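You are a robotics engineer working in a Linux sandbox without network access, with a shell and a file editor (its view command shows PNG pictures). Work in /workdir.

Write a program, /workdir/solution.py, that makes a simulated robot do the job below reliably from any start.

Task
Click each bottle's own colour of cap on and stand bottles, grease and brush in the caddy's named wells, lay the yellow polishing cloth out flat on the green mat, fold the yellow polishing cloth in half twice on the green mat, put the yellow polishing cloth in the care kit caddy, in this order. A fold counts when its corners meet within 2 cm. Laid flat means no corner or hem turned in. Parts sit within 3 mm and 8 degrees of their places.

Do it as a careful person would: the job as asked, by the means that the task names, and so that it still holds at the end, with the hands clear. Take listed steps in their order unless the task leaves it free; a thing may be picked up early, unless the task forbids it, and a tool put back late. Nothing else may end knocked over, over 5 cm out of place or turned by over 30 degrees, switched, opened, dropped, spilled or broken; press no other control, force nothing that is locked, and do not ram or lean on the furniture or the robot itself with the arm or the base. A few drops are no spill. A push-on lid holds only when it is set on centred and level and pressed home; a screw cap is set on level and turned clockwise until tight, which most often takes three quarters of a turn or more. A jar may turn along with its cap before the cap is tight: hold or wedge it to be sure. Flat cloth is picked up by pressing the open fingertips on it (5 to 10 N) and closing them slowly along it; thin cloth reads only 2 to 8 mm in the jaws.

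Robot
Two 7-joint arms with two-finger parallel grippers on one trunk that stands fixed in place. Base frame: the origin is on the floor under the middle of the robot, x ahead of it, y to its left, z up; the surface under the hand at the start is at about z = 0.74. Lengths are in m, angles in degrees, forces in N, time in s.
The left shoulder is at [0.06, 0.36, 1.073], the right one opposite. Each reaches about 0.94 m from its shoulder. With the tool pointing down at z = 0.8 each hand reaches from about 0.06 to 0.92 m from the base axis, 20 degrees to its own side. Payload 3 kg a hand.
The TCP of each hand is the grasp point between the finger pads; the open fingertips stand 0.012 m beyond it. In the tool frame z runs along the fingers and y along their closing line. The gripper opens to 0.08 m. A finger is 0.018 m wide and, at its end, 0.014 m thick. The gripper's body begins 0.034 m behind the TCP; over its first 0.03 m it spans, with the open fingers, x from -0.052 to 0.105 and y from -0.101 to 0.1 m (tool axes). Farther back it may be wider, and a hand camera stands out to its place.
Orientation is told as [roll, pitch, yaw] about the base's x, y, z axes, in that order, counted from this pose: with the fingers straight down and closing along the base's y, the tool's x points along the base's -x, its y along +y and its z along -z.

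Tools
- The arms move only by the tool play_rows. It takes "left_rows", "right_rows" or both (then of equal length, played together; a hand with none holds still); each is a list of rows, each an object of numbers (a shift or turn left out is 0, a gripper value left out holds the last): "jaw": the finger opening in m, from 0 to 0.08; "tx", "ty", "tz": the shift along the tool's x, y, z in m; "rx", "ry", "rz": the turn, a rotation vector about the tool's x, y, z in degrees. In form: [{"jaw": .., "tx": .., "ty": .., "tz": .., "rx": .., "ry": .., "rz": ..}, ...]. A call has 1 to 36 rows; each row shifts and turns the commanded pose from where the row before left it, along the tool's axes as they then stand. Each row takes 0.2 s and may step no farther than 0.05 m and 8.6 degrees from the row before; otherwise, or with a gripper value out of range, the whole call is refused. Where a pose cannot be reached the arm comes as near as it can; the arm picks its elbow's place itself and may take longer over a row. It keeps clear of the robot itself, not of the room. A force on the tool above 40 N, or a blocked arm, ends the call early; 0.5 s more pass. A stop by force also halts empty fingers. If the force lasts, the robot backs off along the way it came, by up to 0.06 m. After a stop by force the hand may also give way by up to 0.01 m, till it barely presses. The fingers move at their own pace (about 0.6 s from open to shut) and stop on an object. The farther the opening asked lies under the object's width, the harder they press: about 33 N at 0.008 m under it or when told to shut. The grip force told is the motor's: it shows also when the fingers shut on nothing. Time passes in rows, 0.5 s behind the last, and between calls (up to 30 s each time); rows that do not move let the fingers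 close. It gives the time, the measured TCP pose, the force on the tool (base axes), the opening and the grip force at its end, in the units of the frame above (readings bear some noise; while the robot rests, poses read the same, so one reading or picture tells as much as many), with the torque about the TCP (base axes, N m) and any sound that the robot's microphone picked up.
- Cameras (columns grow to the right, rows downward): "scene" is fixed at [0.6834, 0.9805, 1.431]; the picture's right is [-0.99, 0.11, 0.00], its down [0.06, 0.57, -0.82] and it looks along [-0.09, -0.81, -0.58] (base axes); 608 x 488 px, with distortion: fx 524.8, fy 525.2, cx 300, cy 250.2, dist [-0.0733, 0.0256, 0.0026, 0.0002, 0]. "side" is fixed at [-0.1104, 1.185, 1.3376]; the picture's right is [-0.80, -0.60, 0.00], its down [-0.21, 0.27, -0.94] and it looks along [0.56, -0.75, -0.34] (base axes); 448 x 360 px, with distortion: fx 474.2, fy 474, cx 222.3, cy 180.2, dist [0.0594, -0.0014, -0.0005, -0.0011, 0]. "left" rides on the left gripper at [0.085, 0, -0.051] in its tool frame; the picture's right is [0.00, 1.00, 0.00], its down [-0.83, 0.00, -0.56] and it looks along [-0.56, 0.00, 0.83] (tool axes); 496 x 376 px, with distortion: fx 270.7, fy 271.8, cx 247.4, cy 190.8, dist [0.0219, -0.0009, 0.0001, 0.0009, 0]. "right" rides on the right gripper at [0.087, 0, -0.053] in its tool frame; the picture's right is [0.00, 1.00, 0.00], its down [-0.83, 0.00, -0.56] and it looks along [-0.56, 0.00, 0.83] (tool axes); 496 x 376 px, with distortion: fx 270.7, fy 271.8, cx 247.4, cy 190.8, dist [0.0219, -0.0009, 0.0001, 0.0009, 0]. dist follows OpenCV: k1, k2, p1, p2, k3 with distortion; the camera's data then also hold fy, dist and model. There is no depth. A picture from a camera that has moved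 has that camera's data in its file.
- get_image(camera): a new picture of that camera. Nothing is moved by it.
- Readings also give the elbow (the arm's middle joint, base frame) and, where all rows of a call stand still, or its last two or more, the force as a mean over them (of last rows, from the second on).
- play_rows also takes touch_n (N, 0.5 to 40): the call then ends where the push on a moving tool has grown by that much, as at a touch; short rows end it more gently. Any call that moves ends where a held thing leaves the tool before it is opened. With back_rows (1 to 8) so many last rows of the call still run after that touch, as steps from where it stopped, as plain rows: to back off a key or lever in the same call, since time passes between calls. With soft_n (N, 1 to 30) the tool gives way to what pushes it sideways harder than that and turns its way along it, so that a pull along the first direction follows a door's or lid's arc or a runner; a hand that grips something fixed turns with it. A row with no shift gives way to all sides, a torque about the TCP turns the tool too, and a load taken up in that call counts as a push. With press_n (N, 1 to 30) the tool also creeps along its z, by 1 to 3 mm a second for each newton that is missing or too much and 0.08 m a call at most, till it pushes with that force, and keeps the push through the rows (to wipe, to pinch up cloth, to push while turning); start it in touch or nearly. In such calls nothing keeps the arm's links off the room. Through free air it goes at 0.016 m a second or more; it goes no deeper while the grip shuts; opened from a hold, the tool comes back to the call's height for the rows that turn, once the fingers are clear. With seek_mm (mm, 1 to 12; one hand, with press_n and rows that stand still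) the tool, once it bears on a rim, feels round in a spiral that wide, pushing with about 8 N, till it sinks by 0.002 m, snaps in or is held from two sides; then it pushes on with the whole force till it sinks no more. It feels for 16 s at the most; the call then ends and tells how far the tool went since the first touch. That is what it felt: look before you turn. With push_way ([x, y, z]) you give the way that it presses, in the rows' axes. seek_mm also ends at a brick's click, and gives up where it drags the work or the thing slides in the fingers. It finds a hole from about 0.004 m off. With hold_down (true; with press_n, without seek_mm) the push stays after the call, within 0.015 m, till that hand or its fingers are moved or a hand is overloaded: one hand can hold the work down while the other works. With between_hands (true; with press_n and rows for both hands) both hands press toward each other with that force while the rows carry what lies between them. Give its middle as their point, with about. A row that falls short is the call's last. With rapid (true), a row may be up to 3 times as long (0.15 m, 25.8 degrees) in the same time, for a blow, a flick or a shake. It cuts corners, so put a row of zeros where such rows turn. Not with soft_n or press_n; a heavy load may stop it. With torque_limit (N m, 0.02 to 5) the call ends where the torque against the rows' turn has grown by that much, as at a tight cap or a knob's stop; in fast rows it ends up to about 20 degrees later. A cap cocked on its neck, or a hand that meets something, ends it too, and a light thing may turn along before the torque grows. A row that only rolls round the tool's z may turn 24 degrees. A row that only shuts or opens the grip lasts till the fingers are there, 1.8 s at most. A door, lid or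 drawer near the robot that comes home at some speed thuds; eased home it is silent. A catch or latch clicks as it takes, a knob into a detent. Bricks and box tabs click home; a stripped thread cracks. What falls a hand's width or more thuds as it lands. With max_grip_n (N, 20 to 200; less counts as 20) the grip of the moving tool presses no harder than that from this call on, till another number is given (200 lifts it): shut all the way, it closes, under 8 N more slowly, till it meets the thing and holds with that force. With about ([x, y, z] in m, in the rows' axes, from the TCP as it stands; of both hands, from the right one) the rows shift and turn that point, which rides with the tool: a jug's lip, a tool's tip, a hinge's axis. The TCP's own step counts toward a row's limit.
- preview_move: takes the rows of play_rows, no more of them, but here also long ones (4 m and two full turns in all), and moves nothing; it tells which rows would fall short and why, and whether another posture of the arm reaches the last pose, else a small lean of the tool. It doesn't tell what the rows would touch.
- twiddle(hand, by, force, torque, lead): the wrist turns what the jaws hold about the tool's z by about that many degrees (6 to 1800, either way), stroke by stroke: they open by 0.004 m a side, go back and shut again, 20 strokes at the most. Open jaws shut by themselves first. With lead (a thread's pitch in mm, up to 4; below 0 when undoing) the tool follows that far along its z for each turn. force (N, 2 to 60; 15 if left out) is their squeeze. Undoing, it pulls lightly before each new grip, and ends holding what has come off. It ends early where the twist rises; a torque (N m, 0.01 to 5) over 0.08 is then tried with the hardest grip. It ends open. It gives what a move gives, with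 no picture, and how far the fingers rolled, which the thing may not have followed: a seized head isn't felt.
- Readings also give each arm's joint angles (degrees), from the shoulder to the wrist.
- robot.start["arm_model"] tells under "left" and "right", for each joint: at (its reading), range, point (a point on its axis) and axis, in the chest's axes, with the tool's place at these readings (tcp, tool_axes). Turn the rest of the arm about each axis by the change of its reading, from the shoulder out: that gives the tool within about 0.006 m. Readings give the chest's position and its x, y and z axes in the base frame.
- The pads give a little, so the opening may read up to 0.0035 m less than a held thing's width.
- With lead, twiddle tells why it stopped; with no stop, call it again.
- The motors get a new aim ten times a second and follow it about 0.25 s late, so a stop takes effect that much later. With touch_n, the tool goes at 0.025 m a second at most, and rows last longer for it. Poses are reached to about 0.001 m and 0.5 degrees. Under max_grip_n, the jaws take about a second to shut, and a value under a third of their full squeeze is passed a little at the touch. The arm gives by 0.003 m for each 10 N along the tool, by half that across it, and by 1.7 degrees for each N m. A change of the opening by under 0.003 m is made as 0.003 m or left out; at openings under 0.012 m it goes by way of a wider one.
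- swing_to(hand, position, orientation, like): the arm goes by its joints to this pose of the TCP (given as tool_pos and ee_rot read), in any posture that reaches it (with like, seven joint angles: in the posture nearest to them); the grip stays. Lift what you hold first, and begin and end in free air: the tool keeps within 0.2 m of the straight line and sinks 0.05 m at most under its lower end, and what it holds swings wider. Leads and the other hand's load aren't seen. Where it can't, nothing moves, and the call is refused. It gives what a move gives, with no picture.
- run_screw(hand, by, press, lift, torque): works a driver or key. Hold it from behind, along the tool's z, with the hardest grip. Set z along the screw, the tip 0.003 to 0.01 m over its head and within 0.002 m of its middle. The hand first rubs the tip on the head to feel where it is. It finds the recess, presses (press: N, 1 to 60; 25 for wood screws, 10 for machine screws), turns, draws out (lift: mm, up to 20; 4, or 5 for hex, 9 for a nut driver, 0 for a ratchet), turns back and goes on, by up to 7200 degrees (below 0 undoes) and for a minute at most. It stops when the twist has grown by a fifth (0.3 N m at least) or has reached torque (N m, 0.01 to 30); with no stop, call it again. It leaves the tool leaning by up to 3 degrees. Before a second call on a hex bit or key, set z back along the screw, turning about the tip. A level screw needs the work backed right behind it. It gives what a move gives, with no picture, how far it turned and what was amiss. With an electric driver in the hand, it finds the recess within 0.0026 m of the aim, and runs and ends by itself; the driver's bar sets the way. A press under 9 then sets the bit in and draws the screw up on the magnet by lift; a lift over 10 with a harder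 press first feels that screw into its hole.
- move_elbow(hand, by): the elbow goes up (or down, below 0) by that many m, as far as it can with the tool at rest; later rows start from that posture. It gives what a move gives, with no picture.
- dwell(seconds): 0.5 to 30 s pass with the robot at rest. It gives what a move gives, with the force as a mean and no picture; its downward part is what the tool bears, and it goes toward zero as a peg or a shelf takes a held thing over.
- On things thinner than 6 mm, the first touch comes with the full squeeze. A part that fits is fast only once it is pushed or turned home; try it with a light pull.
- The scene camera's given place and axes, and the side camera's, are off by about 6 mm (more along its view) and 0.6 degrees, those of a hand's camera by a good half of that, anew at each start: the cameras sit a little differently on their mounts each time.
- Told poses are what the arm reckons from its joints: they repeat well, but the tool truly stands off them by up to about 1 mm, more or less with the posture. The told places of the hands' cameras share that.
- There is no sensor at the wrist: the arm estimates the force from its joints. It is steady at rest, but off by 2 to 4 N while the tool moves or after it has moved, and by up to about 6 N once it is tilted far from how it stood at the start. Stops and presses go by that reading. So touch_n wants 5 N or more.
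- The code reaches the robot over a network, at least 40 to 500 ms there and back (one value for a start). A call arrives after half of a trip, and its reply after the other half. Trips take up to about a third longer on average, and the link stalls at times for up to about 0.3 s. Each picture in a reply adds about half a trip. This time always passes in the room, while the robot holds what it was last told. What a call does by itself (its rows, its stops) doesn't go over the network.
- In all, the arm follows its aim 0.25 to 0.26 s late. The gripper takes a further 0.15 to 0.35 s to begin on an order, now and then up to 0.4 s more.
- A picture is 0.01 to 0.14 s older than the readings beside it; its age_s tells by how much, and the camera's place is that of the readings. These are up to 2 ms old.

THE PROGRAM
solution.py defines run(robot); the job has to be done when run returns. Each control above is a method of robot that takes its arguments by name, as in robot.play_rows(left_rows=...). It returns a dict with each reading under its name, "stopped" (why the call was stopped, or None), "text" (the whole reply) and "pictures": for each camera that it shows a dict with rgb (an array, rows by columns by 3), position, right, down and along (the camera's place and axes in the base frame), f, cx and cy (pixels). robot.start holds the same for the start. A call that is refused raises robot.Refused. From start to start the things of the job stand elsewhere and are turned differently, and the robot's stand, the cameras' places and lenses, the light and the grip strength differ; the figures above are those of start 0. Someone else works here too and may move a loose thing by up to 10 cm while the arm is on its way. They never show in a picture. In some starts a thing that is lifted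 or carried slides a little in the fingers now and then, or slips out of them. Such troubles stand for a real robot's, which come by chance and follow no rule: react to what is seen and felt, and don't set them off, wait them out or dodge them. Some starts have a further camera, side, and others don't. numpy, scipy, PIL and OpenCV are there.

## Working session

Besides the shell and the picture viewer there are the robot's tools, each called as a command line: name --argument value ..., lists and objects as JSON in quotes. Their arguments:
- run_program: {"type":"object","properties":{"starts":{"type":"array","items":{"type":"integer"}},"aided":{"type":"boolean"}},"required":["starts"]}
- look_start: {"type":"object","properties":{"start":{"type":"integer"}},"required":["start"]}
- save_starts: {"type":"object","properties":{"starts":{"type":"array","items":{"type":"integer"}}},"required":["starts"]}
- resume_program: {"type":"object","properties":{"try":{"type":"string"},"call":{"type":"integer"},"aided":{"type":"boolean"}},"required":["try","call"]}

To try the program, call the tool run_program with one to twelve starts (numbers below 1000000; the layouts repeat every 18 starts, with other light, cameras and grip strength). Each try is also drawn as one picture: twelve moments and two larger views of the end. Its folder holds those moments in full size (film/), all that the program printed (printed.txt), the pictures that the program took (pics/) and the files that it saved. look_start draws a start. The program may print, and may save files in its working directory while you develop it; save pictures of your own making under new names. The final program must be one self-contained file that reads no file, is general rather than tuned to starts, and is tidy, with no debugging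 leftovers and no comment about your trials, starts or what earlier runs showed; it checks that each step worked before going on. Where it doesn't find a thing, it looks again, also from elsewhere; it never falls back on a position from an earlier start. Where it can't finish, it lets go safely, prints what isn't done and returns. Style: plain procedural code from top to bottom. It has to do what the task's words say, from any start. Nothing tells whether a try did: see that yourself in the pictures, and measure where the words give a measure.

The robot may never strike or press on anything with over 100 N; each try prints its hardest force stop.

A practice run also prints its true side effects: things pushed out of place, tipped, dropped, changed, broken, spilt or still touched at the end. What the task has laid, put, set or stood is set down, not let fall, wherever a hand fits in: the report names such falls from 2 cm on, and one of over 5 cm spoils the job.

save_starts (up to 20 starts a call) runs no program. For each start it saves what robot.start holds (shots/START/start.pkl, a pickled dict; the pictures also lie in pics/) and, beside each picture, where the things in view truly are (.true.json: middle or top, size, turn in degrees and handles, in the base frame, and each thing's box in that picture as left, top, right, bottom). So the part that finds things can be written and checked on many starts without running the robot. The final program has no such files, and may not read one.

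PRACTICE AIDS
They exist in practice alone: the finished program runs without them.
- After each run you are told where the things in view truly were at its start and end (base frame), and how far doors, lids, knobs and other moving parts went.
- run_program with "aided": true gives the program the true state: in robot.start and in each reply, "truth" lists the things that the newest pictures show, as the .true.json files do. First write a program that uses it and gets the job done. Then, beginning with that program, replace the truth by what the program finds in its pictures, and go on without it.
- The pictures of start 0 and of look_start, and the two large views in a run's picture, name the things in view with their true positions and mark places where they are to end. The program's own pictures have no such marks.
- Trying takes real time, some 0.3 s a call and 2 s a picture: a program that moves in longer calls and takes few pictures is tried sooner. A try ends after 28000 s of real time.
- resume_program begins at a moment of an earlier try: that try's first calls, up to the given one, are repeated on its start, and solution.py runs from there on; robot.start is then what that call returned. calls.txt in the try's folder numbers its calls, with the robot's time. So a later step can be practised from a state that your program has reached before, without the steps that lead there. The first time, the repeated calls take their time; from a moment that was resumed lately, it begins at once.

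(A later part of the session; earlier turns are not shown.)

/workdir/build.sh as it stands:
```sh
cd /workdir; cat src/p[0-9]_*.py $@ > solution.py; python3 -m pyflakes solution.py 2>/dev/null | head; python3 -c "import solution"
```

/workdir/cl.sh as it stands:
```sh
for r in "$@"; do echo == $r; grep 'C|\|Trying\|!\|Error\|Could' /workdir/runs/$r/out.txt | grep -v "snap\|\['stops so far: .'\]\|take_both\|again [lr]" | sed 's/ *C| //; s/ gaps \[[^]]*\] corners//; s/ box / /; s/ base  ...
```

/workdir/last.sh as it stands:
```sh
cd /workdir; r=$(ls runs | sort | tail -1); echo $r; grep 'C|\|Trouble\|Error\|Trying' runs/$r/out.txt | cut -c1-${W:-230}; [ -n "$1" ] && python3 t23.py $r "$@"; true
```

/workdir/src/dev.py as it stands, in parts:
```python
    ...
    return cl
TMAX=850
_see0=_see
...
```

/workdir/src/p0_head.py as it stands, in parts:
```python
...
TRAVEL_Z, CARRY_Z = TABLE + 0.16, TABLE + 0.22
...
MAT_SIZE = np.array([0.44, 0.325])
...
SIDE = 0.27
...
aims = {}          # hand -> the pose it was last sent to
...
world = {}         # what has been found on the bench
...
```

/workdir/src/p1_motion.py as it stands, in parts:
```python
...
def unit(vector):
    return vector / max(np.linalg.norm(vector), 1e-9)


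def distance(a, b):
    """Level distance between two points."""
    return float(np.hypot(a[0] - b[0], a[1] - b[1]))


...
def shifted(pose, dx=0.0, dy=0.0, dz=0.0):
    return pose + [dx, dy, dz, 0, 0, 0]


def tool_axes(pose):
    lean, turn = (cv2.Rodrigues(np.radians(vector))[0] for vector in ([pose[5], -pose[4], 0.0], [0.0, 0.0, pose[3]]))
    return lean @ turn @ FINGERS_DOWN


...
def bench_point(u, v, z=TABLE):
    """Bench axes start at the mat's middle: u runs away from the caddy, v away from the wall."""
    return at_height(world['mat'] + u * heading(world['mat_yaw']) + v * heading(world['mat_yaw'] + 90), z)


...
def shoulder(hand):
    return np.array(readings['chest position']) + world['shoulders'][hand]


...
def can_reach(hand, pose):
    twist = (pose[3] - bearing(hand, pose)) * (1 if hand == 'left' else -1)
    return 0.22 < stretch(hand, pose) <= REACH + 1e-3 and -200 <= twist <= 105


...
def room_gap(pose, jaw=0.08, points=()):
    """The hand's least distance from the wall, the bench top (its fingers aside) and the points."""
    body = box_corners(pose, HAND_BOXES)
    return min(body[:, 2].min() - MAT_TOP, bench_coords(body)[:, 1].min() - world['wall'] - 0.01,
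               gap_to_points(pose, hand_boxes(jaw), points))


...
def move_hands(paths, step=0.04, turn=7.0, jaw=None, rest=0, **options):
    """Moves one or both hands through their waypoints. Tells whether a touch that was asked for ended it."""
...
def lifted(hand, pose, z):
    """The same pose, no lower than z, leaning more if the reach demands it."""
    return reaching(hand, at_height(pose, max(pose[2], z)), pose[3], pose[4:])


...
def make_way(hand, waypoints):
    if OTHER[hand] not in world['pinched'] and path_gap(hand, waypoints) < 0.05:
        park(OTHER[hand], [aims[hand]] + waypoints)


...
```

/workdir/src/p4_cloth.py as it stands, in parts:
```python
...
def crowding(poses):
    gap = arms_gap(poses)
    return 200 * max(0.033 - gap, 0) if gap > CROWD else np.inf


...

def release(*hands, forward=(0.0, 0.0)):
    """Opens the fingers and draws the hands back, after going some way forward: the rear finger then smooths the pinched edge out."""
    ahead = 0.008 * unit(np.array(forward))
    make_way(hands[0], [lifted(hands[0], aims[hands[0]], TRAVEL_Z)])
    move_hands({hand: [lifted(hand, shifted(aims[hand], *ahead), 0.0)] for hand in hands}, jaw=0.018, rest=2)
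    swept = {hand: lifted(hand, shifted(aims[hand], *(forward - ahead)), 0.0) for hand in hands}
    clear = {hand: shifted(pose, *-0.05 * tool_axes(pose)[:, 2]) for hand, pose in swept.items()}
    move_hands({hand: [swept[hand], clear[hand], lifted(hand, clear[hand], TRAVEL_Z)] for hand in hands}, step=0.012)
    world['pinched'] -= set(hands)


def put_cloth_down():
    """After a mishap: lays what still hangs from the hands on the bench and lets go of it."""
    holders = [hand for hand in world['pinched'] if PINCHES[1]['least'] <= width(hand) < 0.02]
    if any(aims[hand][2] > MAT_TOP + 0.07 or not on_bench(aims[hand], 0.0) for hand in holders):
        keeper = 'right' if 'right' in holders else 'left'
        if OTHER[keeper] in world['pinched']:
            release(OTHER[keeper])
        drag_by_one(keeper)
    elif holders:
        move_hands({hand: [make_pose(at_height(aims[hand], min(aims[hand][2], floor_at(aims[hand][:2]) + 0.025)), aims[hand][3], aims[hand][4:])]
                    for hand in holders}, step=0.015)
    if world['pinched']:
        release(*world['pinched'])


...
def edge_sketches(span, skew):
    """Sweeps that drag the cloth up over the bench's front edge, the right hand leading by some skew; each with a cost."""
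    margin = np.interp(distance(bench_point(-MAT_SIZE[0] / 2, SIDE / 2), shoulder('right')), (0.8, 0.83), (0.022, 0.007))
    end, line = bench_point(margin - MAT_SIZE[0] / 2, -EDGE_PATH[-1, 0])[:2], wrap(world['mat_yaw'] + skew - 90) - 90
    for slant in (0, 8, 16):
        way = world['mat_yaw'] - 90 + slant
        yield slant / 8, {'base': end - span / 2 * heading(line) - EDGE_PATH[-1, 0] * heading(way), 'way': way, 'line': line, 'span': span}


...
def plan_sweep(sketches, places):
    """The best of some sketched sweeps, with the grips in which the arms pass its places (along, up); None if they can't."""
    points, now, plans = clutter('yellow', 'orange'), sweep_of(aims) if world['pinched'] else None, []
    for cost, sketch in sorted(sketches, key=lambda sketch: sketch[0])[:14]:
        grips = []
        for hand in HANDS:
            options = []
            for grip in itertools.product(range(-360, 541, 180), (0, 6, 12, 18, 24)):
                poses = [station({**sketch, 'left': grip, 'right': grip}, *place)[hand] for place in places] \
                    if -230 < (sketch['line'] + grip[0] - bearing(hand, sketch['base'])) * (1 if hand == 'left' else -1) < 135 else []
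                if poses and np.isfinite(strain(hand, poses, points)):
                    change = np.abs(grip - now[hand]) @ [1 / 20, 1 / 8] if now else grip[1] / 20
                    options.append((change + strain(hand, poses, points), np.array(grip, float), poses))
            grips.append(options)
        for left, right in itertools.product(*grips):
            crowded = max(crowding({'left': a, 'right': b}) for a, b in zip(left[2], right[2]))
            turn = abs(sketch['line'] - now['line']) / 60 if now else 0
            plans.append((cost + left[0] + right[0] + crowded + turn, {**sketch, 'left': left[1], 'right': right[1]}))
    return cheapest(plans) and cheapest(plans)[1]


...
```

```bash
cd /workdir && python3 - <<'E'
p='src/p4_cloth.py'; s=open(p).read()
s=s.replace("""    margin = np.interp(distance(bench_point(-MAT_SIZE[0] / 2, SIDE / 2), shoulder('right')), (0.8, 0.83), (0.022, 0.007))
    end, line = bench_point(margin - MAT_SIZE[0] / 2,""","""    end, line = bench_point(0.012 - MAT_SIZE[0] / 2,""")
s=s.replace("@ [1 / 20, 1 / 8] if now else grip[1] / 20","@ [1 / 20, 1 / 60] if now else grip[1] / 20")
s=s.replace("crowded = max(crowding({'left': a, 'right': b}) for a, b in zip(left[2], right[2]))","crowded = max(crowding({'left': a, 'right': b}) for a, b in zip(left[2], right[2])) / (3 if now else 1)")
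old=s[s.index('def release('):s.index('def put_cloth_down')]
new='''def farthest(hand, forward):
    """The pose that a hand comes to if it goes as much of a level way forward as it can."""
    poses = [lifted(hand, shifted(aims[hand], *share * np.array(forward)), 0.0) for share in (1.0, 0.8, 0.6, 0.4, 0.2)]
    return next((pose for pose in poses if can_reach(hand, pose) and room_gap(pose) > 0.002), aims[hand])


def release(*hands, forward=(0.0, 0.0)):
    """Opens the fingers and draws the hands back, after going some way forward: the rear finger then smooths the pinched edge out."""
    make_way(hands[0], [lifted(hands[0], aims[hands[0]], TRAVEL_Z)])
    swept = {hand: farthest(hand, forward) for hand in hands}
    move_hands({hand: [farthest(hand, 0.008 * unit(np.array(forward)))] for hand in hands}, jaw=0.018, rest=2)
    clear = {hand: shifted(pose, *-0.05 * tool_axes(pose)[:, 2]) for hand, pose in swept.items()}
    move_hands({hand: [swept[hand], clear[hand], lifted(hand, clear[hand], TRAVEL_Z)] for hand in hands}, step=0.012)
    world['pinched'] -= set(hands)


'''
s=s.replace(old,new)
open(p,'w').write(s)
E
python3 t22.py ABCDE 2>&1 | cut -c1-150
```

```text
== A
     pinch ['r(-0.413,-0.209,0.794 y28 l0)']
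  laid l(-0.183,0.623,1.100 y15 l0) r(-0.215,-0.140,0.770 y15 l1) ['right']
     pinch ['l(-0.079,0.099,0.796 y-121 l0)']
     plan base [-0.079  0.047] way -90 line -160 span 0.274 L[0. 0.] R[180.   0.] gap 0.040 lean [0, 7] 0.4s
  side l(0.046,-0.061,0.900 y-160 l7) r(-0.212,-0.159,0.900 y20 l5) []
     pinch ['l(0.054,0.149,0.796 y-180 l0)', 'r(-0.198,0.149,0.797 y-0 l12)']
     plan base [-0.082  0.   ] way -90 line -180 span 0.252 L[ 0. 18.] R[180.  12.] gap 0.027 lean [26, 12] 0.6s
  hem True
     pinch ['l(0.045,0.134,0.797 y-180 l6)', 'r(-0.209,0.134,0.797 y-0 l6)']
     plan base [-0.081  0.   ] way -90 line -180 span 0.254 L[ 0. 18.] R[180.  12.] gap 0.027 lean [27, 12] 0.6s
  relay True
  fold1 True
     pinch ['l(0.047,0.134,0.797 y-180 l12)', 'r(-0.208,0.134,0.797 y0 l6)']
     fold base [-0.081 -0.046] way -270 line -180 span 0.257 L[ 0. 12.] R[180.   6.] l(0.052,-0.041,0.900 y-180 l9) r(-0.214,-0.048,0.900 y0 l6)
  turn
     plan base [-0.146  0.084] way -90 line -180 span 0.105 L[ 0. 24.] R[180.  18.] gap 0.038 lean [24, 18] 1.5s
     l(-0.146,0.019,0.814 y-0 l0)
  fold2
     pinch ['l(-0.092,0.154,0.798 y-180 l18)', 'r(-0.200,0.154,0.798 y-0 l24)']
     fold base [-0.154 -0.026] way -270 line -180 span 0.108 L[5.68434189e-14 1.80000000e+01] R[180.  24.] l(-0.085,-0.023,0.900 y-180 l18) r(-0.229,-
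  stow [np.float64(-135.0), np.float64(-225.0)]
     pinch ['l(-0.154,0.091,0.796 y-0 l0)']
     l(-0.418,0.087,0.900 y0 l0)
  time 7.4
== B
     pinch ['r(-0.413,-0.209,0.794 y28 l0)']
  laid l(-0.106,0.543,1.100 y15 l0) r(-0.200,-0.140,0.770 y15 l1) ['right']
     pinch ['l(-0.092,0.113,0.796 y-115 l0)']
     plan base [-0.079  0.047] way -90 line -160 span 0.274 L[0. 0.] R[180.   0.] gap 0.034 lean [0, 15] 0.5s
  side l(0.050,-0.066,0.900 y-160 l0) r(-0.208,-0.160,0.900 y20 l0) []
     pinch ['l(0.054,0.149,0.797 y-180 l6)', 'r(-0.198,0.149,0.797 y-0 l12)']
     plan base [-0.082  0.   ] way -90 line -180 span 0.253 L[ 0. 24.] R[180.   0.] gap 0.012 lean [24, 15] 0.6s
     ['lay_by_two', 'follow'] ['left', 'right'] arms -0.000 room 0.060 over 0.000 l(0.045,0.220,1.032 y-180 l24) r(-0.208,0.220,1.032 y0 l15)
  hem True
     pinch ['l(0.046,0.134,0.797 y-180 l12)', 'r(-0.209,0.134,0.797 y0 l6)']
     plan base [-0.081  0.   ] way -90 line -180 span 0.255 L[ 0. 24.] R[180.   0.] gap 0.013 lean [24, 15] 0.6s
     ['lay_by_two', 'follow'] ['left', 'right'] arms 0.003 room 0.069 over 0.000 l(0.047,0.220,1.032 y-180 l24) r(-0.208,0.220,1.032 y0 l15)
  relay True
  fold1 True
     pinch ['l(0.046,-0.134,0.796 y-180 l0)', 'r(-0.208,-0.134,0.797 y-0 l12)']
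     fold base [-0.081  0.046] way -90 line -180 span 0.257 L[0. 0.] R[180.  12.] l(0.048,0.048,0.900 y-180 l0) r(-0.220,0.048,0.900 y0 l12)
  turn
     plan base [-0.086 -0.054] way -250 line -160 span 0.105 L[ 0. 18.] R[180.  18.] gap 0.033 lean [18, 24] 1.5s
     l(-0.108,0.007,0.814 y-160 l0)
  fold2
     pinch ['l(-0.102,0.148,0.798 y-160 l18)', 'r(-0.204,0.111,0.798 y20 l18)']
     fold base [-0.099 -0.042] way -250 line -160 span 0.108 L[ 0. 18.] R[180.  18.] l(-0.035,-0.016,0.900 y-160 l18) r(-0.165,-0.063,0.900 y20 l18)
  stow [np.float64(-114.99999999999997), np.float64(-204.99999999999994)]
     pinch ['l(-0.139,0.068,0.796 y20 l0)']
     l(-0.418,0.087,0.900 y-0 l0)
  time 7.6
== C
     pinch ['r(-0.413,-0.209,0.794 y28 l0)']
  laid l(-0.155,0.543,1.100 y15 l0) r(-0.250,-0.140,0.770 y180 l1) ['right']
     pinch ['l(-0.142,0.113,0.796 y-115 l0)']
     plan base [-0.079  0.047] way -90 line -160 span 0.274 L[0. 0.] R[180.   0.] gap 0.066 lean [0, 29] 0.5s
  side l(0.050,-0.066,0.900 y-160 l0) r(-0.222,-0.159,0.900 y20 l16) []
     pinch ['l(0.054,0.149,0.796 y-180 l0)', 'r(-0.200,0.147,0.799 y195 l30)']
     plan base [-0.081 -0.   ] way -90 line -180 span 0.254 L[0. 6.] R[360.   0.] gap 0.030 lean [7, 29] 0.7s
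  hem True
     pinch ['l(0.046,0.134,0.796 y-180 l0)', 'r(-0.209,0.134,0.798 y180 l24)']
     plan base [-0.081 -0.   ] way -90 line -180 span 0.255 L[0. 6.] R[360.   0.] gap 0.030 lean [8, 29] 0.7s
  relay True
  fold1 True
     pinch ['l(0.046,0.134,0.796 y-180 l0)', 'r(-0.208,0.134,0.798 y180 l24)']
     fold base [-0.081 -0.046] way -270 line -180 span 0.257 L[0. 0.] R[360.  24.] l(0.048,-0.048,0.900 y-180 l0) r(-0.230,-0.048,0.900 y180 l24)
  turn
     plan base [-0.152  0.048] way -90 line -180 span 0.105 L[ 0. 18.] R[180.  18.] gap 0.011 lean [18, 18] 1.5s
     l(-0.152,-0.017,0.814 y0 l0)
  fold2
     pinch ['l(-0.098,-0.147,0.798 y-180 l24)', 'r(-0.206,-0.147,0.798 y-0 l18)']
     fold base [-0.16   0.033] way -90 line -180 span 0.108 L[5.68434189e-14 2.40000000e+01] R[180.  18.] l(-0.085,0.030,0.900 y-180 l24) r(-0.230,0.0
  stow [np.float64(-134.99999999999994), np.float64(-45.0)]
     pinch ['l(-0.160,-0.084,0.796 y-0 l0)']
     l(-0.453,0.052,0.900 y-90 l0)
  time 7.3
== D
     pinch ['r(-0.413,-0.209,0.794 y28 l0)']
  laid l(-0.106,0.593,1.100 y15 l0) r(-0.205,-0.140,0.770 y15 l1) ['right']
     pinch ['l(-0.085,0.107,0.796 y-118 l0)']
     plan base [-0.079  0.047] way -90 line -160 span 0.274 L[0. 0.] R[180.   0.] gap 0.040 lean [0, 10] 0.5s
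  side l(0.050,-0.066,0.900 y-160 l0) r(-0.210,-0.160,0.900 y20 l2) []
     pinch ['l(0.054,0.149,0.796 y-180 l0)', 'r(-0.198,0.149,0.797 y0 l12)']
     plan base [-0.082  0.   ] way -90 line -180 span 0.252 L[ 0. 12.] R[180.  18.] gap 0.013 lean [12, 18] 0.6s
     ['lay_by_two', 'follow'] ['left', 'right'] arms 0.016 room 0.000 over 0.000 l(0.044,-0.120,0.762 y-180 l12) r(-0.208,-0.120,0.762 y0 l18)
  hem True
     pinch ['l(0.046,0.134,0.797 y-180 l12)', 'r(-0.209,0.134,0.797 y0 l6)']
     plan base [-0.081  0.   ] way -90 line -180 span 0.255 L[ 0. 18.] R[180.   0.] gap 0.012 lean [18, 10] 0.7s
     ['lay_by_two', 'follow'] ['left', 'right'] arms 0.012 room 0.069 over 0.000 l(0.047,0.220,1.032 y-180 l18) r(-0.208,0.220,1.032 y0 l10)
  relay True
  fold1 True
     pinch ['l(0.047,0.134,0.797 y-180 l6)', 'r(-0.208,0.134,0.797 y0 l12)']
     fold base [-0.081 -0.046] way -270 line -180 span 0.257 L[0. 6.] R[180.  12.] l(0.053,-0.048,0.900 y-180 l6) r(-0.220,-0.048,0.900 y0 l12)
  turn
     plan base [-0.116 -0.054] way -260 line -170 span 0.105 L[ 0. 18.] R[180.  18.] gap 0.027 lean [18, 18] 1.5s
     l(-0.127,0.010,0.814 y-170 l0)
  fold2
     pinch ['l(-0.051,-0.114,0.797 y-170 l12)', 'r(-0.157,-0.133,0.798 y10 l24)']
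     fold base [-0.127  0.055] way -80 line -170 span 0.108 L[1.28072539e-06 1.20000000e+01] R[180.00000128  24.        ] l(-0.063,0.064,0.900 y-170 l
  stow [np.float64(-305.0), np.float64(-34.99999618530279)]
     pinch ['l(-0.107,-0.060,0.796 y10 l0)']
     l(-0.454,0.051,0.900 y-90 l0)
  time 7.9
== E
     pinch ['r(-0.415,-0.209,0.795 y43 l6)']
  laid l(-0.410,0.542,1.100 y0 l0) r(-0.160,-0.140,0.770 y15 l0) ['right']
     pinch ['l(-0.255,0.118,0.794 y-68 l0)']
     no plan
     plan base [-0.074  0.006] way -0 line -90 span 0.274 L[0. 0.] R[0. 0.] gap 0.107 lean [23, 0] 1.2s
  side l(0.025,0.154,0.900 y-90 l26) r(0.074,-0.131,0.900 y-90 l2) []
     pinch ['l(-0.127,0.207,0.794 y-110 l0)', 'r(-0.213,-0.030,0.796 y70 l0)']
     no plan
     plan base [-0.074  0.018] way -0 line -90 span 0.252 L[0. 0.] R[180.   0.] gap 0.102 lean [23, 0] 1.2s
  hem True
     pinch ['l(-0.208,0.145,0.796 y-90 l0)', 'r(-0.208,-0.109,0.796 y90 l0)']
     no plan
     plan base [-0.074  0.018] way -0 line -90 span 0.254 L[0. 0.] R[180.   0.] gap 0.104 lean [22, 0] 1.2s
  relay True
  fold1 True
     pinch ['l(-0.208,0.145,0.796 y-90 l0)', 'r(-0.208,-0.109,0.796 y90 l0)']
     fold base [-0.028  0.018] way -180 line -90 span 0.257 L[-1.42108547e-14  0.00000000e+00] R[180.   0.] l(-0.028,0.148,0.900 y-90 l3) r(-0.026,-0.
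  turn
     plan base [-0.014  0.09 ] way -180 line -90 span 0.105 L[ 0. 18.] R[180.  12.] gap 0.037 lean [18, 12] 1.4s
     r(-0.079,0.090,0.814 y90 l0)
  fold2
     pinch ['l(-0.209,0.144,0.797 y-90 l12)', 'r(-0.209,0.036,0.797 y90 l12)']
     fold base [-0.029  0.082] way -180 line -90 span 0.108 L[2.84217094e-14 1.20000000e+01] R[180.  12.] l(-0.032,0.146,0.900 y-90 l12) r(-0.032,0.01
  stow [np.float64(-90.00000000000007), np.float64(-180.0)]
     pinch ['r(-0.146,0.082,0.796 y90 l0)']
     r(-0.418,0.086,0.900 y0 l0)
  time 10.5
```

```bash
cd /workdir && sed -i 's/^TMAX=850/TMAX=760/' src/dev.py && sed -i "s/Trying/went wrong\\\\|While making\\\\|Gave up\\\\|not good/" cl.sh last.sh && cat cl.sh && bash build.sh src/dev.py
```

```text
for r in "$@"; do echo == $r; grep 'C|\|went wrong\|While making\|Gave up\|not good\|!\|Error\|Could' /workdir/runs/$r/out.txt | grep -v "snap\|\['stops so far: .'\]\|take_both\|again [lr]" | sed 's/ *C| //; s/ gaps \[[^]]*\] corners//; s/ box / /; s/ base \[.*\] #/ #/' | cut -c1-${W:-150}; done
```

run_program --starts '[18,19,20,21,22,23,24,25,26,27,28,31]' --aided true

```text
start 18: the program ran to its end; ended at 377 s after 184 calls; force stops 0; side effects: none; picture: runs/054_start18/film.png
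truly, at the start (base frame, m): oil bottle middle [0.67, 0.079, 0.784], turned -101.0 degrees; wash bottle middle [0.637, 0.018, 0.789], turned -35.0 degrees; grease tub middle [0.605, 0.12, 0.759], turned -133.0 degrees; chain brush middle [0.541, 0.165, 0.758], turned -118.0 degrees; bottle cap middle [0.451, 0.236, 0.75], turned 122.0 degrees; bottle cap middle [0.406, 0.271, 0.75], turned 111.0 degrees; yellow polishing cloth middle [0.589, -0.128, 0.756], its own corners [[0.588, -0.158, 0.741], [0.513, -0.096, 0.741], [0.575, -0.187, 0.772], [0.7, -0.217, 0.741]], 27% lying open; green mat top [0.709, 0.38, 0.742], turned 135.0 degrees; care kit caddy top [0.377, 0.121, 0.744], turned -135.0 degrees; care kit caddy middle [0.408, 0.09, 0.751], turned -135.0 degrees; orange t-shirt middle [0.799, 0.089, 0.762], its own corners (two of the hem, then the upper outer ends) [[0.818, 0.141, 0.743], [0.8, 0.082, 0.742], [0.732, 0.11, 0.741], [0.911, 0.039, 0.741]], the middle of its top edge [0.792, 0.032, 0.742], 22% lying open
truly, at the end (base frame, m): oil bottle middle [0.524, 0.069, 0.788], turned -90.0 degrees; wash bottle middle [0.493, 0.039, 0.793], turned -45.0 degrees; grease tub middle [0.461, 0.006, 0.763], turned -103.0 degrees; chain brush middle [0.428, -0.026, 0.762], turned -135.0 degrees; bottle cap middle [0.524, 0.069, 0.826], turned 91.0 degrees; bottle cap middle [0.493, 0.039, 0.836], turned 81.0 degrees; yellow polishing cloth middle [0.541, 0.278, 0.748], its own corners [[0.434, 0.406, 0.724], [0.549, 0.383, 0.768], [0.622, 0.152, 0.743], [0.517, 0.299, 0.743]], 46% lying open; green mat top [0.709, 0.38, 0.742], turned 135.0 degrees; care kit caddy top [0.377, 0.121, 0.744], turned -135.0 degrees; care kit caddy middle [0.408, 0.09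, 0.751], turned -135.0 degrees

start 19: the program ran to its end; ended at 805 s after 393 calls; force stops 0; side effects: none; picture: runs/054_start19/film.png
truly, at the start (base frame, m): oil bottle middle [0.608, 0.11, 0.784], turned -133.0 degrees; wash bottle middle [0.654, 0.0, 0.789], turned 94.0 degrees; grease tub middle [0.544, 0.149, 0.759], turned -122.0 degrees; chain brush middle [0.477, 0.229, 0.758], turned -60.0 degrees; bottle cap middle [0.408, 0.288, 0.75], turned -146.0 degrees; bottle cap middle [0.438, 0.323, 0.75], turned 42.0 degrees; yellow polishing cloth middle [0.632, -0.114, 0.755], its own corners [[0.617, -0.138, 0.741], [0.556, -0.068, 0.741], [0.617, -0.172, 0.759], [0.7, -0.228, 0.741]], 28% lying open; green mat top [0.709, 0.38, 0.742], turned 135.0 degrees; care kit caddy top [0.377, 0.121, 0.744], turned -135.0 degrees; care kit caddy middle [0.408, 0.09, 0.751], turned -135.0 degrees; orange t-shirt middle [0.799, 0.089, 0.762], its own corners (two of the hem, then the upper outer ends) [[0.818, 0.141, 0.743], [0.8, 0.082, 0.742], [0.732, 0.11, 0.741], [0.911, 0.039, 0.741]], the middle of its top edge [0.792, 0.032, 0.742], 22% lying open
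truly, at the end (base frame, m): oil bottle middle [0.621, 0.044, 0.788], turned -149.0 degrees; wash bottle middle [0.585, 0.021, 0.793], turned 100.0 degrees; grease tub middle [0.544, -0.003, 0.763], turned -179.0 degrees; chain brush middle [0.506, -0.026, 0.762], turned -150.0 degrees; bottle cap middle [0.621, 0.044, 0.826], turned 171.0 degrees; bottle cap middle [0.585, 0.021, 0.836], turned 46.0 degrees; yellow polishing cloth middle [0.668, 0.316, 0.744], its own corners [[0.64, 0.13, 0.741], [0.843, 0.287, 0.753], [0.702, 0.504, 0.751], [0.479, 0.345, 0.747]], 98% lying open; green mat top [0.709, 0.38, 0.742], turned 135.0 degrees; care kit caddy top [0.493, 0.129, 0.744], turned -150.0 degrees; orange t-shirt middle [0.799, 0.089, 0.762], its own corners (two of the hem, then the upper outer ends) [[0.819, 0.142, 0.743], [0.8, 0.082, 0.742], [0.732, 0.11, 0.741], [0.911, 0.039, 0.741]], the middle of its top edge [0.792, 0.032, 0.742], 22% lying open; care kit caddy middle [0.515, 0.092, 0.751], turned -150.0 degrees
 step(*arguments)
  File "solution.py", line 1613, in cloth_step
    cloth = see_cloth(0.3 if len(world['spines']) == 2 else 0.4)
  File "solution.py", line 1774, in see_cloth
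    if readings['t']>TMAX: raise SystemError('time')
                           ^^^^^^^^^^^^^^^^^^^^^^^^^
SystemError: time

start 20: the program ran to its end; ended at 781 s after 341 calls; force stops 0; side effects: none; picture: runs/054_start20/film.png
truly, at the start (base frame, m): oil bottle middle [0.584, 0.092, 0.784], turned 117.0 degrees; wash bottle middle [0.718, -0.047, 0.789], turned -63.0 degrees; grease tub middle [0.553, 0.138, 0.759], turned -136.0 degrees; chain brush middle [0.521, 0.214, 0.758], turned -149.0 degrees; bottle cap middle [0.453, 0.256, 0.75], turned -6.0 degrees; bottle cap middle [0.428, 0.301, 0.75], turned 95.0 degrees; yellow polishing cloth middle [0.664, -0.158, 0.754], its own corners [[0.65, -0.181, 0.741], [0.594, -0.101, 0.741], [0.666, -0.245, 0.763], [0.742, -0.27, 0.741]], 28% lying open; green mat top [0.709, 0.38, 0.742], turned 135.0 degrees; care kit caddy top [0.377, 0.121, 0.744], turned -135.0 degrees; care kit caddy middle [0.408, 0.09, 0.751], turned -135.0 degrees; orange t-shirt middle [0.799, 0.089, 0.762], its own corners (two of the hem, then the upper outer ends) [[0.818, 0.141, 0.743], [0.8, 0.082, 0.742], [0.732, 0.11, 0.741], [0.911, 0.039, 0.741]], the middle of its top edge [0.792, 0.032, 0.742], 22% lying open
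truly, at the end (base frame, m): oil bottle middle [0.525, 0.07, 0.788], turned -173.0 degrees; wash bottle middle [0.493, 0.039, 0.793], turned -44.0 degrees; grease tub middle [0.462, 0.006, 0.763], turned -135.0 degrees; chain brush middle [0.428, -0.024, 0.762], turned -135.0 degrees; bottle cap middle [0.525, 0.07, 0.826], turned 54.0 degrees; bottle cap middle [0.493, 0.039, 0.836], turned 94.0 degrees; yellow polishing cloth middle [0.678, 0.312, 0.743], its own corners [[0.7, 0.503, 0.752], [0.502, 0.335, 0.743], [0.662, 0.118, 0.743], [0.852, 0.288, 0.754]], 98% lying open; green mat top [0.709, 0.38, 0.742], turned 135.0 degrees; care kit caddy top [0.377, 0.12, 0.744], turned -135.0 degrees; orange t-shirt middle [0.799, 0.089, 0.762], its own corners (two of the hem, then the upper outer ends) [[0.818, 0.141, 0.743], [0.8, 0.082, 0.742], [0.732, 0.11, 0.741], [0.911, 0.039, 0.741]], the middle of its top edge [0.792, 0.032, 0.742], 22% lying open
 step(*arguments)
  File "solution.py", line 1613, in cloth_step
    cloth = see_cloth(0.3 if len(world['spines']) == 2 else 0.4)
  File "solution.py", line 1774, in see_cloth
    if readings['t']>TMAX: raise SystemError('time')
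                           ^^^^^^^^^^^^^^^^^^^^^^^^^
SystemError: time

start 21: the program ran to its end; ended at 769 s after 362 calls; force stops 0; side effects: none; picture: runs/054_start21/film.png
truly, at the start (base frame, m): oil bottle middle [0.531, 0.209, 0.784], turned 16.0 degrees; wash bottle middle [0.45, 0.25, 0.789], turned 35.0 degrees; grease tub middle [0.587, 0.103, 0.759], turned -133.0 degrees; chain brush middle [0.779, -0.045, 0.758], turned 76.0 degrees; bottle cap middle [0.342, 0.255, 0.75], turned -21.0 degrees; bottle cap middle [0.563, 0.165, 0.75], turned 30.0 degrees; yellow polishing cloth middle [0.571, -0.099, 0.755], its own corners [[0.567, -0.127, 0.741], [0.505, -0.051, 0.741], [0.522, -0.148, 0.746], [0.665, -0.21, 0.741]], 29% lying open; green mat top [0.709, 0.38, 0.742], turned 135.0 degrees; care kit caddy top [0.377, 0.121, 0.744], turned -135.0 degrees; orange t-shirt middle [0.799, 0.089, 0.762], its own corners (two of the hem, then the upper outer ends) [[0.818, 0.141, 0.743], [0.8, 0.082, 0.742], [0.732, 0.11, 0.741], [0.911, 0.039, 0.741]], the middle of its top edge [0.792, 0.032, 0.742], 22% lying open; care kit caddy middle [0.408, 0.09, 0.751], turned -135.0 degrees
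truly, at the end (base frame, m): oil bottle middle [0.524, 0.07, 0.788], turned 77.0 degrees; wash bottle middle [0.494, 0.039, 0.793], turned 4.0 degrees; grease tub middle [0.461, 0.007, 0.763], turned -123.0 degrees; chain brush middle [0.43, -0.027, 0.762], turned 45.0 degrees; bottle cap middle [0.524, 0.07, 0.826], turned -41.0 degrees; bottle cap middle [0.494, 0.039, 0.836], turned -54.0 degrees; yellow polishing cloth middle [0.663, 0.297, 0.744], its own corners [[0.853, 0.305, 0.76], [0.657, 0.486, 0.743], [0.475, 0.287, 0.747], [0.673, 0.147, 0.752]], 90% lying open; green mat top [0.709, 0.38, 0.742], turned 135.0 degrees; care kit caddy top [0.377, 0.12, 0.744], turned -135.0 degrees; orange t-shirt middle [0.799, 0.089, 0.762], its own corners (two of the hem, then the upper outer ends) [[0.818, 0.141, 0.743], [0.8, 0.082, 0.742], [0.732, 0.11, 0.741], [0.911, 0.039, 0.741]], the middle of its top edge [0.792, 0.032, 0.742], 22% lying open
 step(*arguments)
  File "solution.py", line 1613, in cloth_step
    cloth = see_cloth(0.3 if len(world['spines']) == 2 else 0.4)
  File "solution.py", line 1774, in see_cloth
    if readings['t']>TMAX: raise SystemError('time')
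                           ^^^^^^^^^^^^^^^^^^^^^^^^^
SystemError: time

start 22: the program ran to its end; ended at 791 s after 365 calls; force stops 0; side effects: none; picture: runs/054_start22/film.png
truly, at the start (base frame, m): oil bottle middle [0.797, -0.101, 0.784], turned -41.0 degrees; wash bottle middle [0.719, 0.009, 0.789], turned 12.0 degrees; grease tub middle [0.65, 0.063, 0.759], turned -115.0 degrees; chain brush middle [0.55, 0.169, 0.758], turned -133.0 degrees; bottle cap middle [0.602, 0.113, 0.75], turned -6.0 degrees; bottle cap middle [0.472, 0.238, 0.75], turned 24.0 degrees; yellow polishing cloth middle [0.673, -0.162, 0.756], its own corners [[0.66, -0.191, 0.741], [0.603, -0.105, 0.741], [0.601, -0.195, 0.776], [0.763, -0.276, 0.744]], 27% lying open; green mat top [0.78, 0.309, 0.742], turned 135.0 degrees; care kit caddy top [0.448, 0.05, 0.744], turned -135.0 degrees; care kit caddy middle [0.479, 0.019, 0.751], turned -135.0 degrees; orange t-shirt middle [0.87, 0.019, 0.762], its own corners (two of the hem, then the upper outer ends) [[0.889, 0.071, 0.743], [0.871, 0.012, 0.742], [0.803, 0.039, 0.741], [0.982, -0.032, 0.741]], the middle of its top edge [0.862, -0.038, 0.742], 22% lying open
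truly, at the end (base frame, m): oil bottle middle [0.596, -0.001, 0.788], turned -21.0 degrees; wash bottle middle [0.564, -0.031, 0.793], turned 25.0 degrees; grease tub middle [0.532, -0.064, 0.763], turned -76.0 degrees; chain brush middle [0.5, -0.096, 0.762], turned -135.0 degrees; bottle cap middle [0.596, -0.001, 0.826], turned 33.0 degrees; bottle cap middle [0.564, -0.031, 0.836], turned 26.0 degrees; yellow polishing cloth middle [0.697, 0.212, 0.743], its own corners [[0.504, 0.198, 0.741], [0.683, 0.394, 0.75], [0.891, 0.224, 0.751], [0.706, 0.045, 0.758]], 98% lying open; green mat top [0.78, 0.309, 0.742], turned 135.0 degrees; care kit caddy top [0.448, 0.05, 0.744], turned -135.0 degrees
 step(*arguments)
  File "solution.py", line 1613, in cloth_step
    cloth = see_cloth(0.3 if len(world['spines']) == 2 else 0.4)
  File "solution.py", line 1774, in see_cloth
    if readings['t']>TMAX: raise SystemError('time')
                           ^^^^^^^^^^^^^^^^^^^^^^^^^
SystemError: time

start 23: the program ran to its end; ended at 796 s after 354 calls; force stops 0; side effects: care oil on the floor; care oil cap on the floor; care wash on the floor; care wash cap on the floor; care grease on the floor; care brush on the floor; picture: runs/054_start23/film.png
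truly, at the start (base frame, m): oil bottle middle [0.792, -0.112, 0.784], turned 151.0 degrees; wash bottle middle [0.719, -0.002, 0.789], turned -125.0 degrees; grease tub middle [0.67, 0.052, 0.759], turned 162.0 degrees; chain brush middle [0.538, 0.155, 0.758], turned 69.0 degrees; bottle cap middle [0.607, 0.096, 0.75], turned -160.0 degrees; bottle cap middle [0.498, 0.224, 0.75], turned -37.0 degrees; yellow polishing cloth middle [0.684, -0.206, 0.755], its own corners [[0.655, -0.229, 0.744], [0.608, -0.153, 0.741], [0.663, -0.26, 0.748], [0.766, -0.321, 0.741]], 26% lying open; green mat top [0.78, 0.309, 0.742], turned 135.0 degrees; care kit caddy top [0.448, 0.05, 0.744], turned -135.0 degrees; care kit caddy middle [0.479, 0.019, 0.751], turned -135.0 degrees; orange t-shirt middle [0.87, 0.019, 0.762], its own corners (two of the hem, then the upper outer ends) [[0.889, 0.071, 0.743], [0.871, 0.012, 0.742], [0.803, 0.039, 0.741], [0.982, -0.032, 0.741]], the middle of its top edge [0.862, -0.038, 0.742], 22% lying open
truly, at the end (base frame, m): oil bottle middle [-0.087, 0.185, 0.015], turned -107.0 degrees; wash bottle middle [0.399, 0.713, 0.018], turned -91.0 degrees; grease tub middle [0.852, 1.586, 0.02], turned -26.0 degrees; chain brush middle [0.775, 0.05, 0.01], turned -66.0 degrees; bottle cap middle [-0.123, 0.196, 0.015], turned -107.0 degrees; bottle cap middle [0.356, 0.713, 0.018], turned 90.0 degrees; yellow polishing cloth middle [0.737, 0.21, 0.746], its own corners [[0.754, 0.061, 0.756], [0.677, 0.284, 0.754], [0.805, 0.382, 0.75], [0.626, 0.207, 0.756]], 55% lying open; green mat top [0.78, 0.309, 0.742], turned 135.0 degrees; orange t-shirt middle [0.87, 0.019, 0.762], its own corners (two of the hem, then the upper outer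 ends) [[0.889, 0.071, 0.743], [0.871, 0.012, 0.742], [0.803, 0.039, 0.741], [0.982, -0.032, 0.741]], the middle of its top edge [0.862, -0.038, 0.742], 22% lying open
 step(*arguments)
  File "solution.py", line 1613, in cloth_step
    cloth = see_cloth(0.3 if len(world['spines']) == 2 else 0.4)
  File "solution.py", line 1774, in see_cloth
    if readings['t']>TMAX: raise SystemError('time')
                           ^^^^^^^^^^^^^^^^^^^^^^^^^
SystemError: time

start 24: the program ran to its end; ended at 791 s after 371 calls; force stops 0; side effects: none; picture: runs/054_start24/film.png
truly, at the start (base frame, m): oil bottle middle [0.664, 0.022, 0.784], turned 11.0 degrees; wash bottle middle [0.75, -0.044, 0.789], turned 21.0 degrees; grease tub middle [0.636, 0.086, 0.759], turned -133.0 degrees; chain brush middle [0.582, 0.144, 0.758], turned -174.0 degrees; bottle cap middle [0.518, 0.196, 0.75], turned -165.0 degrees; bottle cap middle [0.418, 0.189, 0.75], turned 37.0 degrees; yellow polishing cloth middle [0.642, -0.204, 0.756], its own corners [[0.623, -0.229, 0.741], [0.576, -0.149, 0.741], [0.638, -0.253, 0.779], [0.732, -0.318, 0.741]], 28% lying open; green mat top [0.78, 0.309, 0.742], turned 135.0 degrees; care kit caddy top [0.448, 0.05, 0.744], turned -135.0 degrees; care kit caddy middle [0.479, 0.019, 0.751], turned -135.0 degrees
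truly, at the end (base frame, m): oil bottle middle [0.595, -0.001, 0.788], turned 20.0 degrees; wash bottle middle [0.565, -0.032, 0.793], turned 31.0 degrees; grease tub middle [0.531, -0.064, 0.763], turned -104.0 degrees; chain brush middle [0.498, -0.096, 0.762], turned -135.0 degrees; bottle cap middle [0.595, -0.001, 0.826], turned -155.0 degrees; bottle cap middle [0.565, -0.032, 0.836], turned -63.0 degrees; yellow polishing cloth middle [0.66, 0.163, 0.744], its own corners [[0.659, 0.297, 0.754], [0.522, 0.279, 0.743], [0.585, 0.044, 0.775], [0.692, 0.065, 0.744]], 71% lying open; green mat top [0.78, 0.309, 0.742], turned 135.0 degrees; care kit caddy top [0.448, 0.05, 0.744], turned -135.0 degrees; care kit caddy middle [0.479, 0.019, 0.751], turned -135.0 degrees; orange t-shirt middle [0.87, 0.019, 0.761], its own corners (two of the hem, then the upper outer ends) [[0.89, 0.071, 0.743], [0.871, 0.012, 0.742], [0.803, 0.039, 0.741], [0.982, -0.032, 0.741]], the middle of its top edge [0.862, -0.038, 0.742], 22% lying open
 step(*arguments)
  File "solution.py", line 1613, in cloth_step
    cloth = see_cloth(0.3 if len(world['spines']) == 2 else 0.4)
  File "solution.py", line 1774, in see_cloth
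    if readings['t']>TMAX: raise SystemError('time')
                           ^^^^^^^^^^^^^^^^^^^^^^^^^
SystemError: time

start 25: the program ran to its end; ended at 387 s after 200 calls; force stops 0; side effects: care caddy tipped; care oil on the floor; care oil cap on the floor; care wash on the floor; care wash cap on the floor; care grease on the floor; picture: runs/054_start25/film.png
truly, at the start (base frame, m): oil bottle middle [0.652, 0.134, 0.784], turned 133.0 degrees; wash bottle middle [0.695, 0.043, 0.789], turned 23.0 degrees; grease tub middle [0.584, 0.177, 0.759], turned -141.0 degrees; chain brush middle [0.506, 0.232, 0.758], turned -135.0 degrees; bottle cap middle [0.546, 0.283, 0.75], turned -92.0 degrees; bottle cap middle [0.485, 0.319, 0.75], turned -60.0 degrees; yellow polishing cloth middle [0.647, -0.129, 0.755], its own corners [[0.639, -0.154, 0.741], [0.584, -0.071, 0.741], [0.601, -0.197, 0.752], [0.744, -0.243, 0.741]], 30% lying open; green mat top [0.744, 0.415, 0.742], turned 135.0 degrees; care kit caddy top [0.413, 0.156, 0.744], turned -135.0 degrees; care kit caddy middle [0.443, 0.125, 0.751], turned -135.0 degrees; orange t-shirt middle [0.834, 0.125, 0.762], its own corners (two of the hem, then the upper outer ends) [[0.854, 0.177, 0.743], [0.836, 0.118, 0.742], [0.768, 0.145, 0.741], [0.947, 0.074, 0.741]], the middle of its top edge [0.827, 0.068, 0.742], 22% lying open
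truly, at the end (base frame, m): oil bottle middle [0.894, 0.83, 0.015], turned -87.0 degrees; wash bottle middle [0.364, 0.849, 0.018], turned 128.0 degrees; grease tub middle [0.542, 0.819, 0.02], turned -20.0 degrees; chain brush middle [0.772, 0.182, 0.018], turned -140.0 degrees; bottle cap middle [0.856, 0.829, 0.015], turned 93.0 degrees; bottle cap middle [0.33, 0.822, 0.018], turned -52.0 degrees; yellow polishing cloth middle [0.659, 0.297, 0.744], its own corners [[0.584, 0.472, 0.743], [0.804, 0.337, 0.748], [0.671, 0.14, 0.741], [0.497, 0.218, 0.75]], 83% lying open; green mat top [0.744, 0.415, 0.742], turned 135.0 degrees; orange t-shirt middle [0.834, 0.125, 0.762], its own corners (two of the hem, then the upper outer ends) [[0.854, 0.177, 0.743], [0.836, 0.118, 0.742], [0.768, 0.145, 0.741], [0.947, 0.074, 0.741]], the middle of its top edge [0.827, 0.068, 0.742], 22% lying open

start 26: the program ran to its end; ended at 765 s after 335 calls; force stops 1, the hardest at 40 N; side effects: care oil on the floor; care oil cap on the floor; care wash on the floor; care wash cap on the floor; care grease on the floor; care brush on the floor; picture: runs/054_start26/film.png
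truly, at the start (base frame, m): oil bottle middle [0.642, 0.052, 0.784], turned -144.0 degrees; wash bottle middle [0.589, -0.037, 0.789], turned 43.0 degrees; grease tub middle [0.595, 0.087, 0.759], turned 49.0 degrees; chain brush middle [0.538, 0.159, 0.758], turned 99.0 degrees; bottle cap middle [0.506, 0.215, 0.75], turned -51.0 degrees; bottle cap middle [0.685, -0.041, 0.75], turned -105.0 degrees; yellow polishing cloth middle [0.689, -0.172, 0.754], its own corners [[0.671, -0.208, 0.741], [0.602, -0.151, 0.742], [0.738, -0.158, 0.76], [0.832, -0.204, 0.741]], 23% lying open; green mat top [0.744, 0.345, 0.742], turned 135.0 degrees; care kit caddy top [0.413, 0.085, 0.744], turned -135.0 degrees; care kit caddy middle [0.443, 0.054, 0.751], turned -135.0 degrees; orange t-shirt middle [0.834, 0.054, 0.762], its own corners (two of the hem, then the upper outer ends) [[0.854, 0.106, 0.743], [0.836, 0.047, 0.742], [0.768, 0.075, 0.741], [0.947, 0.004, 0.741]], the middle of its top edge [0.827, -0.003, 0.742], 22% lying open
truly, at the end (base frame, m): oil bottle middle [0.567, 0.378, 0.015], turned 148.0 degrees; wash bottle middle [0.47, 0.409, 0.018], turned 151.0 degrees; grease tub middle [0.393, 0.482, 0.019], turned -35.0 degrees; chain brush middle [-0.415, 0.511, 0.018], turned -158.0 degrees; bottle cap middle [0.547, 0.345, 0.015], turned -32.0 degrees; bottle cap middle [0.45, 0.371, 0.018], turned -29.0 degrees; yellow polishing cloth middle [0.55, 0.261, 0.744], its own corners [[0.677, 0.108, 0.75], [0.466, 0.267, 0.745], [0.446, 0.328, 0.671], [0.484, 0.273, 0.748]], 34% lying open; green mat top [0.744, 0.345, 0.742], turned 135.0 degrees; orange t-shirt middle [0.834, 0.054, 0.762], its own corners (two of the hem, then the upper outer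 ends) [[0.854, 0.106, 0.743], [0.836, 0.047, 0.742], [0.768, 0.075, 0.741], [0.947, 0.004, 0.741]], the middle of its top edge [0.827, -0.003, 0.742], 22% lying open
 step(*arguments)
  File "solution.py", line 1613, in cloth_step
    cloth = see_cloth(0.3 if len(world['spines']) == 2 else 0.4)
  File "solution.py", line 1774, in see_cloth
    if readings['t']>TMAX: raise SystemError('time')
                           ^^^^^^^^^^^^^^^^^^^^^^^^^
SystemError: time

start 27: the program ran to its end; ended at 483 s after 215 calls; force stops 0; side effects: none; picture: runs/054_start27/film.png
truly, at the start (base frame, m): oil bottle middle [0.638, 0.045, 0.784], turned -149.0 degrees; wash bottle middle [0.67, -0.01, 0.789], turned 141.0 degrees; grease tub middle [0.559, 0.144, 0.759], turned -133.0 degrees; chain brush middle [0.502, 0.206, 0.758], turned -125.0 degrees; bottle cap middle [0.429, 0.244, 0.75], turned -125.0 degrees; bottle cap middle [0.448, 0.289, 0.75], turned 98.0 degrees; yellow polishing cloth middle [0.673, -0.14, 0.756], its own corners [[0.665, -0.172, 0.743], [0.608, -0.092, 0.741], [0.655, -0.192, 0.755], [0.769, -0.245, 0.741]], 27% lying open; green mat top [0.744, 0.345, 0.742], turned 135.0 degrees; care kit caddy top [0.413, 0.085, 0.744], turned -135.0 degrees; care kit caddy middle [0.443, 0.054, 0.751], turned -135.0 degrees; orange t-shirt middle [0.834, 0.054, 0.762], its own corners (two of the hem, then the upper outer ends) [[0.854, 0.106, 0.743], [0.836, 0.047, 0.742], [0.768, 0.075, 0.741], [0.947, 0.004, 0.741]], the middle of its top edge [0.827, -0.003, 0.742], 22% lying open
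truly, at the end (base frame, m): oil bottle middle [0.559, 0.035, 0.788], turned -147.0 degrees; wash bottle middle [0.529, 0.004, 0.793], turned 146.0 degrees; grease tub middle [0.495, -0.028, 0.763], turned -137.0 degrees; chain brush middle [0.464, -0.061, 0.762], turned -135.0 degrees; bottle cap middle [0.559, 0.035, 0.826], turned -83.0 degrees; bottle cap middle [0.529, 0.004, 0.836], turned 113.0 degrees; yellow polishing cloth middle [0.673, 0.242, 0.746], its own corners [[0.64, 0.422, 0.751], [0.775, 0.325, 0.769], [0.678, 0.084, 0.742], [0.494, 0.194, 0.741]], 79% lying open; green mat top [0.744, 0.345, 0.742], turned 135.0 degrees; care kit caddy top [0.413, 0.085, 0.744], turned -135.0 degrees; care kit caddy middle [0.443, 0.054, 0.751], turned -135.0 degrees; orange t-shirt middle [0.834, 0.054, 0.762], its own corners (two of the hem, then the upper outer ends) [[0.854, 0.106, 0.743], [0.836, 0.047, 0.742], [0.768, 0.075, 0.741], [0.947, 0.004, 0.741]], the middle of its top edge [0.827, -0.003, 0.742], 22% lying open; folded orange t-shirt middle [0.976, 0.612, 0.792], turned -135.0 degrees; folded orange t-shirt middle [0.984, 0.602, 0.771], turned -134.0 degrees; folded orange t-shirt middle [0.98, 0.611, 0.75], turned -136.0 degrees

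start 28: the program ran to its end; ended at 810 s after 351 calls; force stops 0; side effects: none; picture: runs/054_start28/film.png
truly, at the start (base frame, m): oil bottle middle [0.734, 0.008, 0.784], turned -174.0 degrees; wash bottle middle [0.757, -0.062, 0.789], turned -47.0 degrees; grease tub middle [0.537, 0.142, 0.759], turned 44.0 degrees; chain brush middle [0.639, -0.057, 0.758], turned 139.0 degrees; bottle cap middle [0.598, 0.125, 0.75], turned 86.0 degrees; bottle cap middle [0.5, 0.235, 0.75], turned -71.0 degrees; yellow polishing cloth middle [0.672, -0.214, 0.757], its own corners [[0.653, -0.246, 0.741], [0.596, -0.171, 0.741], [0.606, -0.268, 0.791], [0.78, -0.315, 0.741]], 30% lying open; green mat top [0.78, 0.309, 0.742], turned 135.0 degrees; care kit caddy top [0.448, 0.05, 0.744], turned -135.0 degrees; care kit caddy middle [0.479, 0.019, 0.751], turned -135.0 degrees
truly, at the end (base frame, m): oil bottle middle [0.595, 0.0, 0.788], turned -164.0 degrees; wash bottle middle [0.565, -0.032, 0.793], turned -37.0 degrees; grease tub middle [0.532, -0.064, 0.763], turned 35.0 degrees; chain brush middle [0.5, -0.096, 0.762], turned 45.0 degrees; bottle cap middle [0.595, 0.0, 0.826], turned 94.0 degrees; bottle cap middle [0.565, -0.032, 0.836], turned -111.0 degrees; yellow polishing cloth middle [0.607, 0.193, 0.747], its own corners [[0.505, 0.196, 0.745], [0.524, 0.331, 0.719], [0.553, 0.213, 0.75], [0.735, 0.053, 0.751]], 47% lying open; green mat top [0.78, 0.309, 0.742], turned 135.0 degrees; care kit caddy top [0.448, 0.05, 0.744], turned -135.0 degrees; orange t-shirt middle [0.87, 0.019, 0.762], its own corners (two of the hem, then the upper outer ends) [[0.889, 0.071, 0.743], [0.871, 0.012, 0.742], [0.803, 0.039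, 0.741], [0.982, -0.032, 0.741]], the middle of its top edge [0.862, -0.038, 0.742], 22% lying open; care kit caddy middle [0.479, 0.019, 0.751], turned -135.0 degrees
 step(*arguments)
  File "solution.py", line 1613, in cloth_step
    cloth = see_cloth(0.3 if len(world['spines']) == 2 else 0.4)
  File "solution.py", line 1774, in see_cloth
    if readings['t']>TMAX: raise SystemError('time')
                           ^^^^^^^^^^^^^^^^^^^^^^^^^
SystemError: time

start 31: the program ran to its end; ended at 776 s after 339 calls; force stops 1, the hardest at 40 N; side effects: none; picture: runs/054_start31/film.png
truly, at the start (base frame, m): oil bottle middle [0.501, -0.307, 0.784], turned -174.0 degrees; wash bottle middle [0.473, -0.364, 0.789], turned -130.0 degrees; grease tub middle [0.489, -0.241, 0.759], turned -170.0 degrees; chain brush middle [0.474, -0.086, 0.758], turned 170.0 degrees; bottle cap middle [0.519, -0.046, 0.75], turned -172.0 degrees; bottle cap middle [0.519, -0.176, 0.75], turned 72.0 degrees; yellow polishing cloth middle [0.362, -0.442, 0.755], its own corners [[0.345, -0.456, 0.741], [0.361, -0.363, 0.741], [0.28, -0.47, 0.767], [0.361, -0.592, 0.741]], 29% lying open; green mat top [0.77, -0.182, 0.742], turned 90.0 degrees; care kit caddy top [0.352, -0.131, 0.744], turned -180.0 degrees; orange t-shirt middle [0.628, -0.452, 0.762], its own corners (two of the hem, then the upper outer ends) [[0.679, -0.428, 0.743], [0.624, -0.458, 0.742], [0.596, -0.39, 0.741], [0.672, -0.567, 0.741]], the middle of its top edge [0.583, -0.487, 0.742], 22% lying open; care kit caddy middle [0.352, -0.175, 0.751], turned -180.0 degrees
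truly, at the end (base frame, m): oil bottle middle [0.423, -0.268, 0.788], turned 175.0 degrees; wash bottle middle [0.381, -0.269, 0.793], turned -120.0 degrees; grease tub middle [0.334, -0.268, 0.763], turned 155.0 degrees; chain brush middle [0.288, -0.267, 0.762], turned 180.0 degrees; bottle cap middle [0.423, -0.268, 0.826], turned 167.0 degrees; bottle cap middle [0.381, -0.269, 0.836], turned 42.0 degrees; yellow polishing cloth middle [0.754, -0.1, 0.742], its own corners [[0.818, -0.258, 0.78], [0.727, -0.031, 0.758], [0.706, 0.009, 0.664], [0.615, -0.167, 0.749]], 62% lying open; green mat top [0.77, -0.182, 0.742], turned 90.0 degrees; care kit caddy top [0.358, -0.128, 0.744], turned 179.0 degrees; care kit caddy middle [0.357, -0.172, 0.751], turned 179.0 degrees
```

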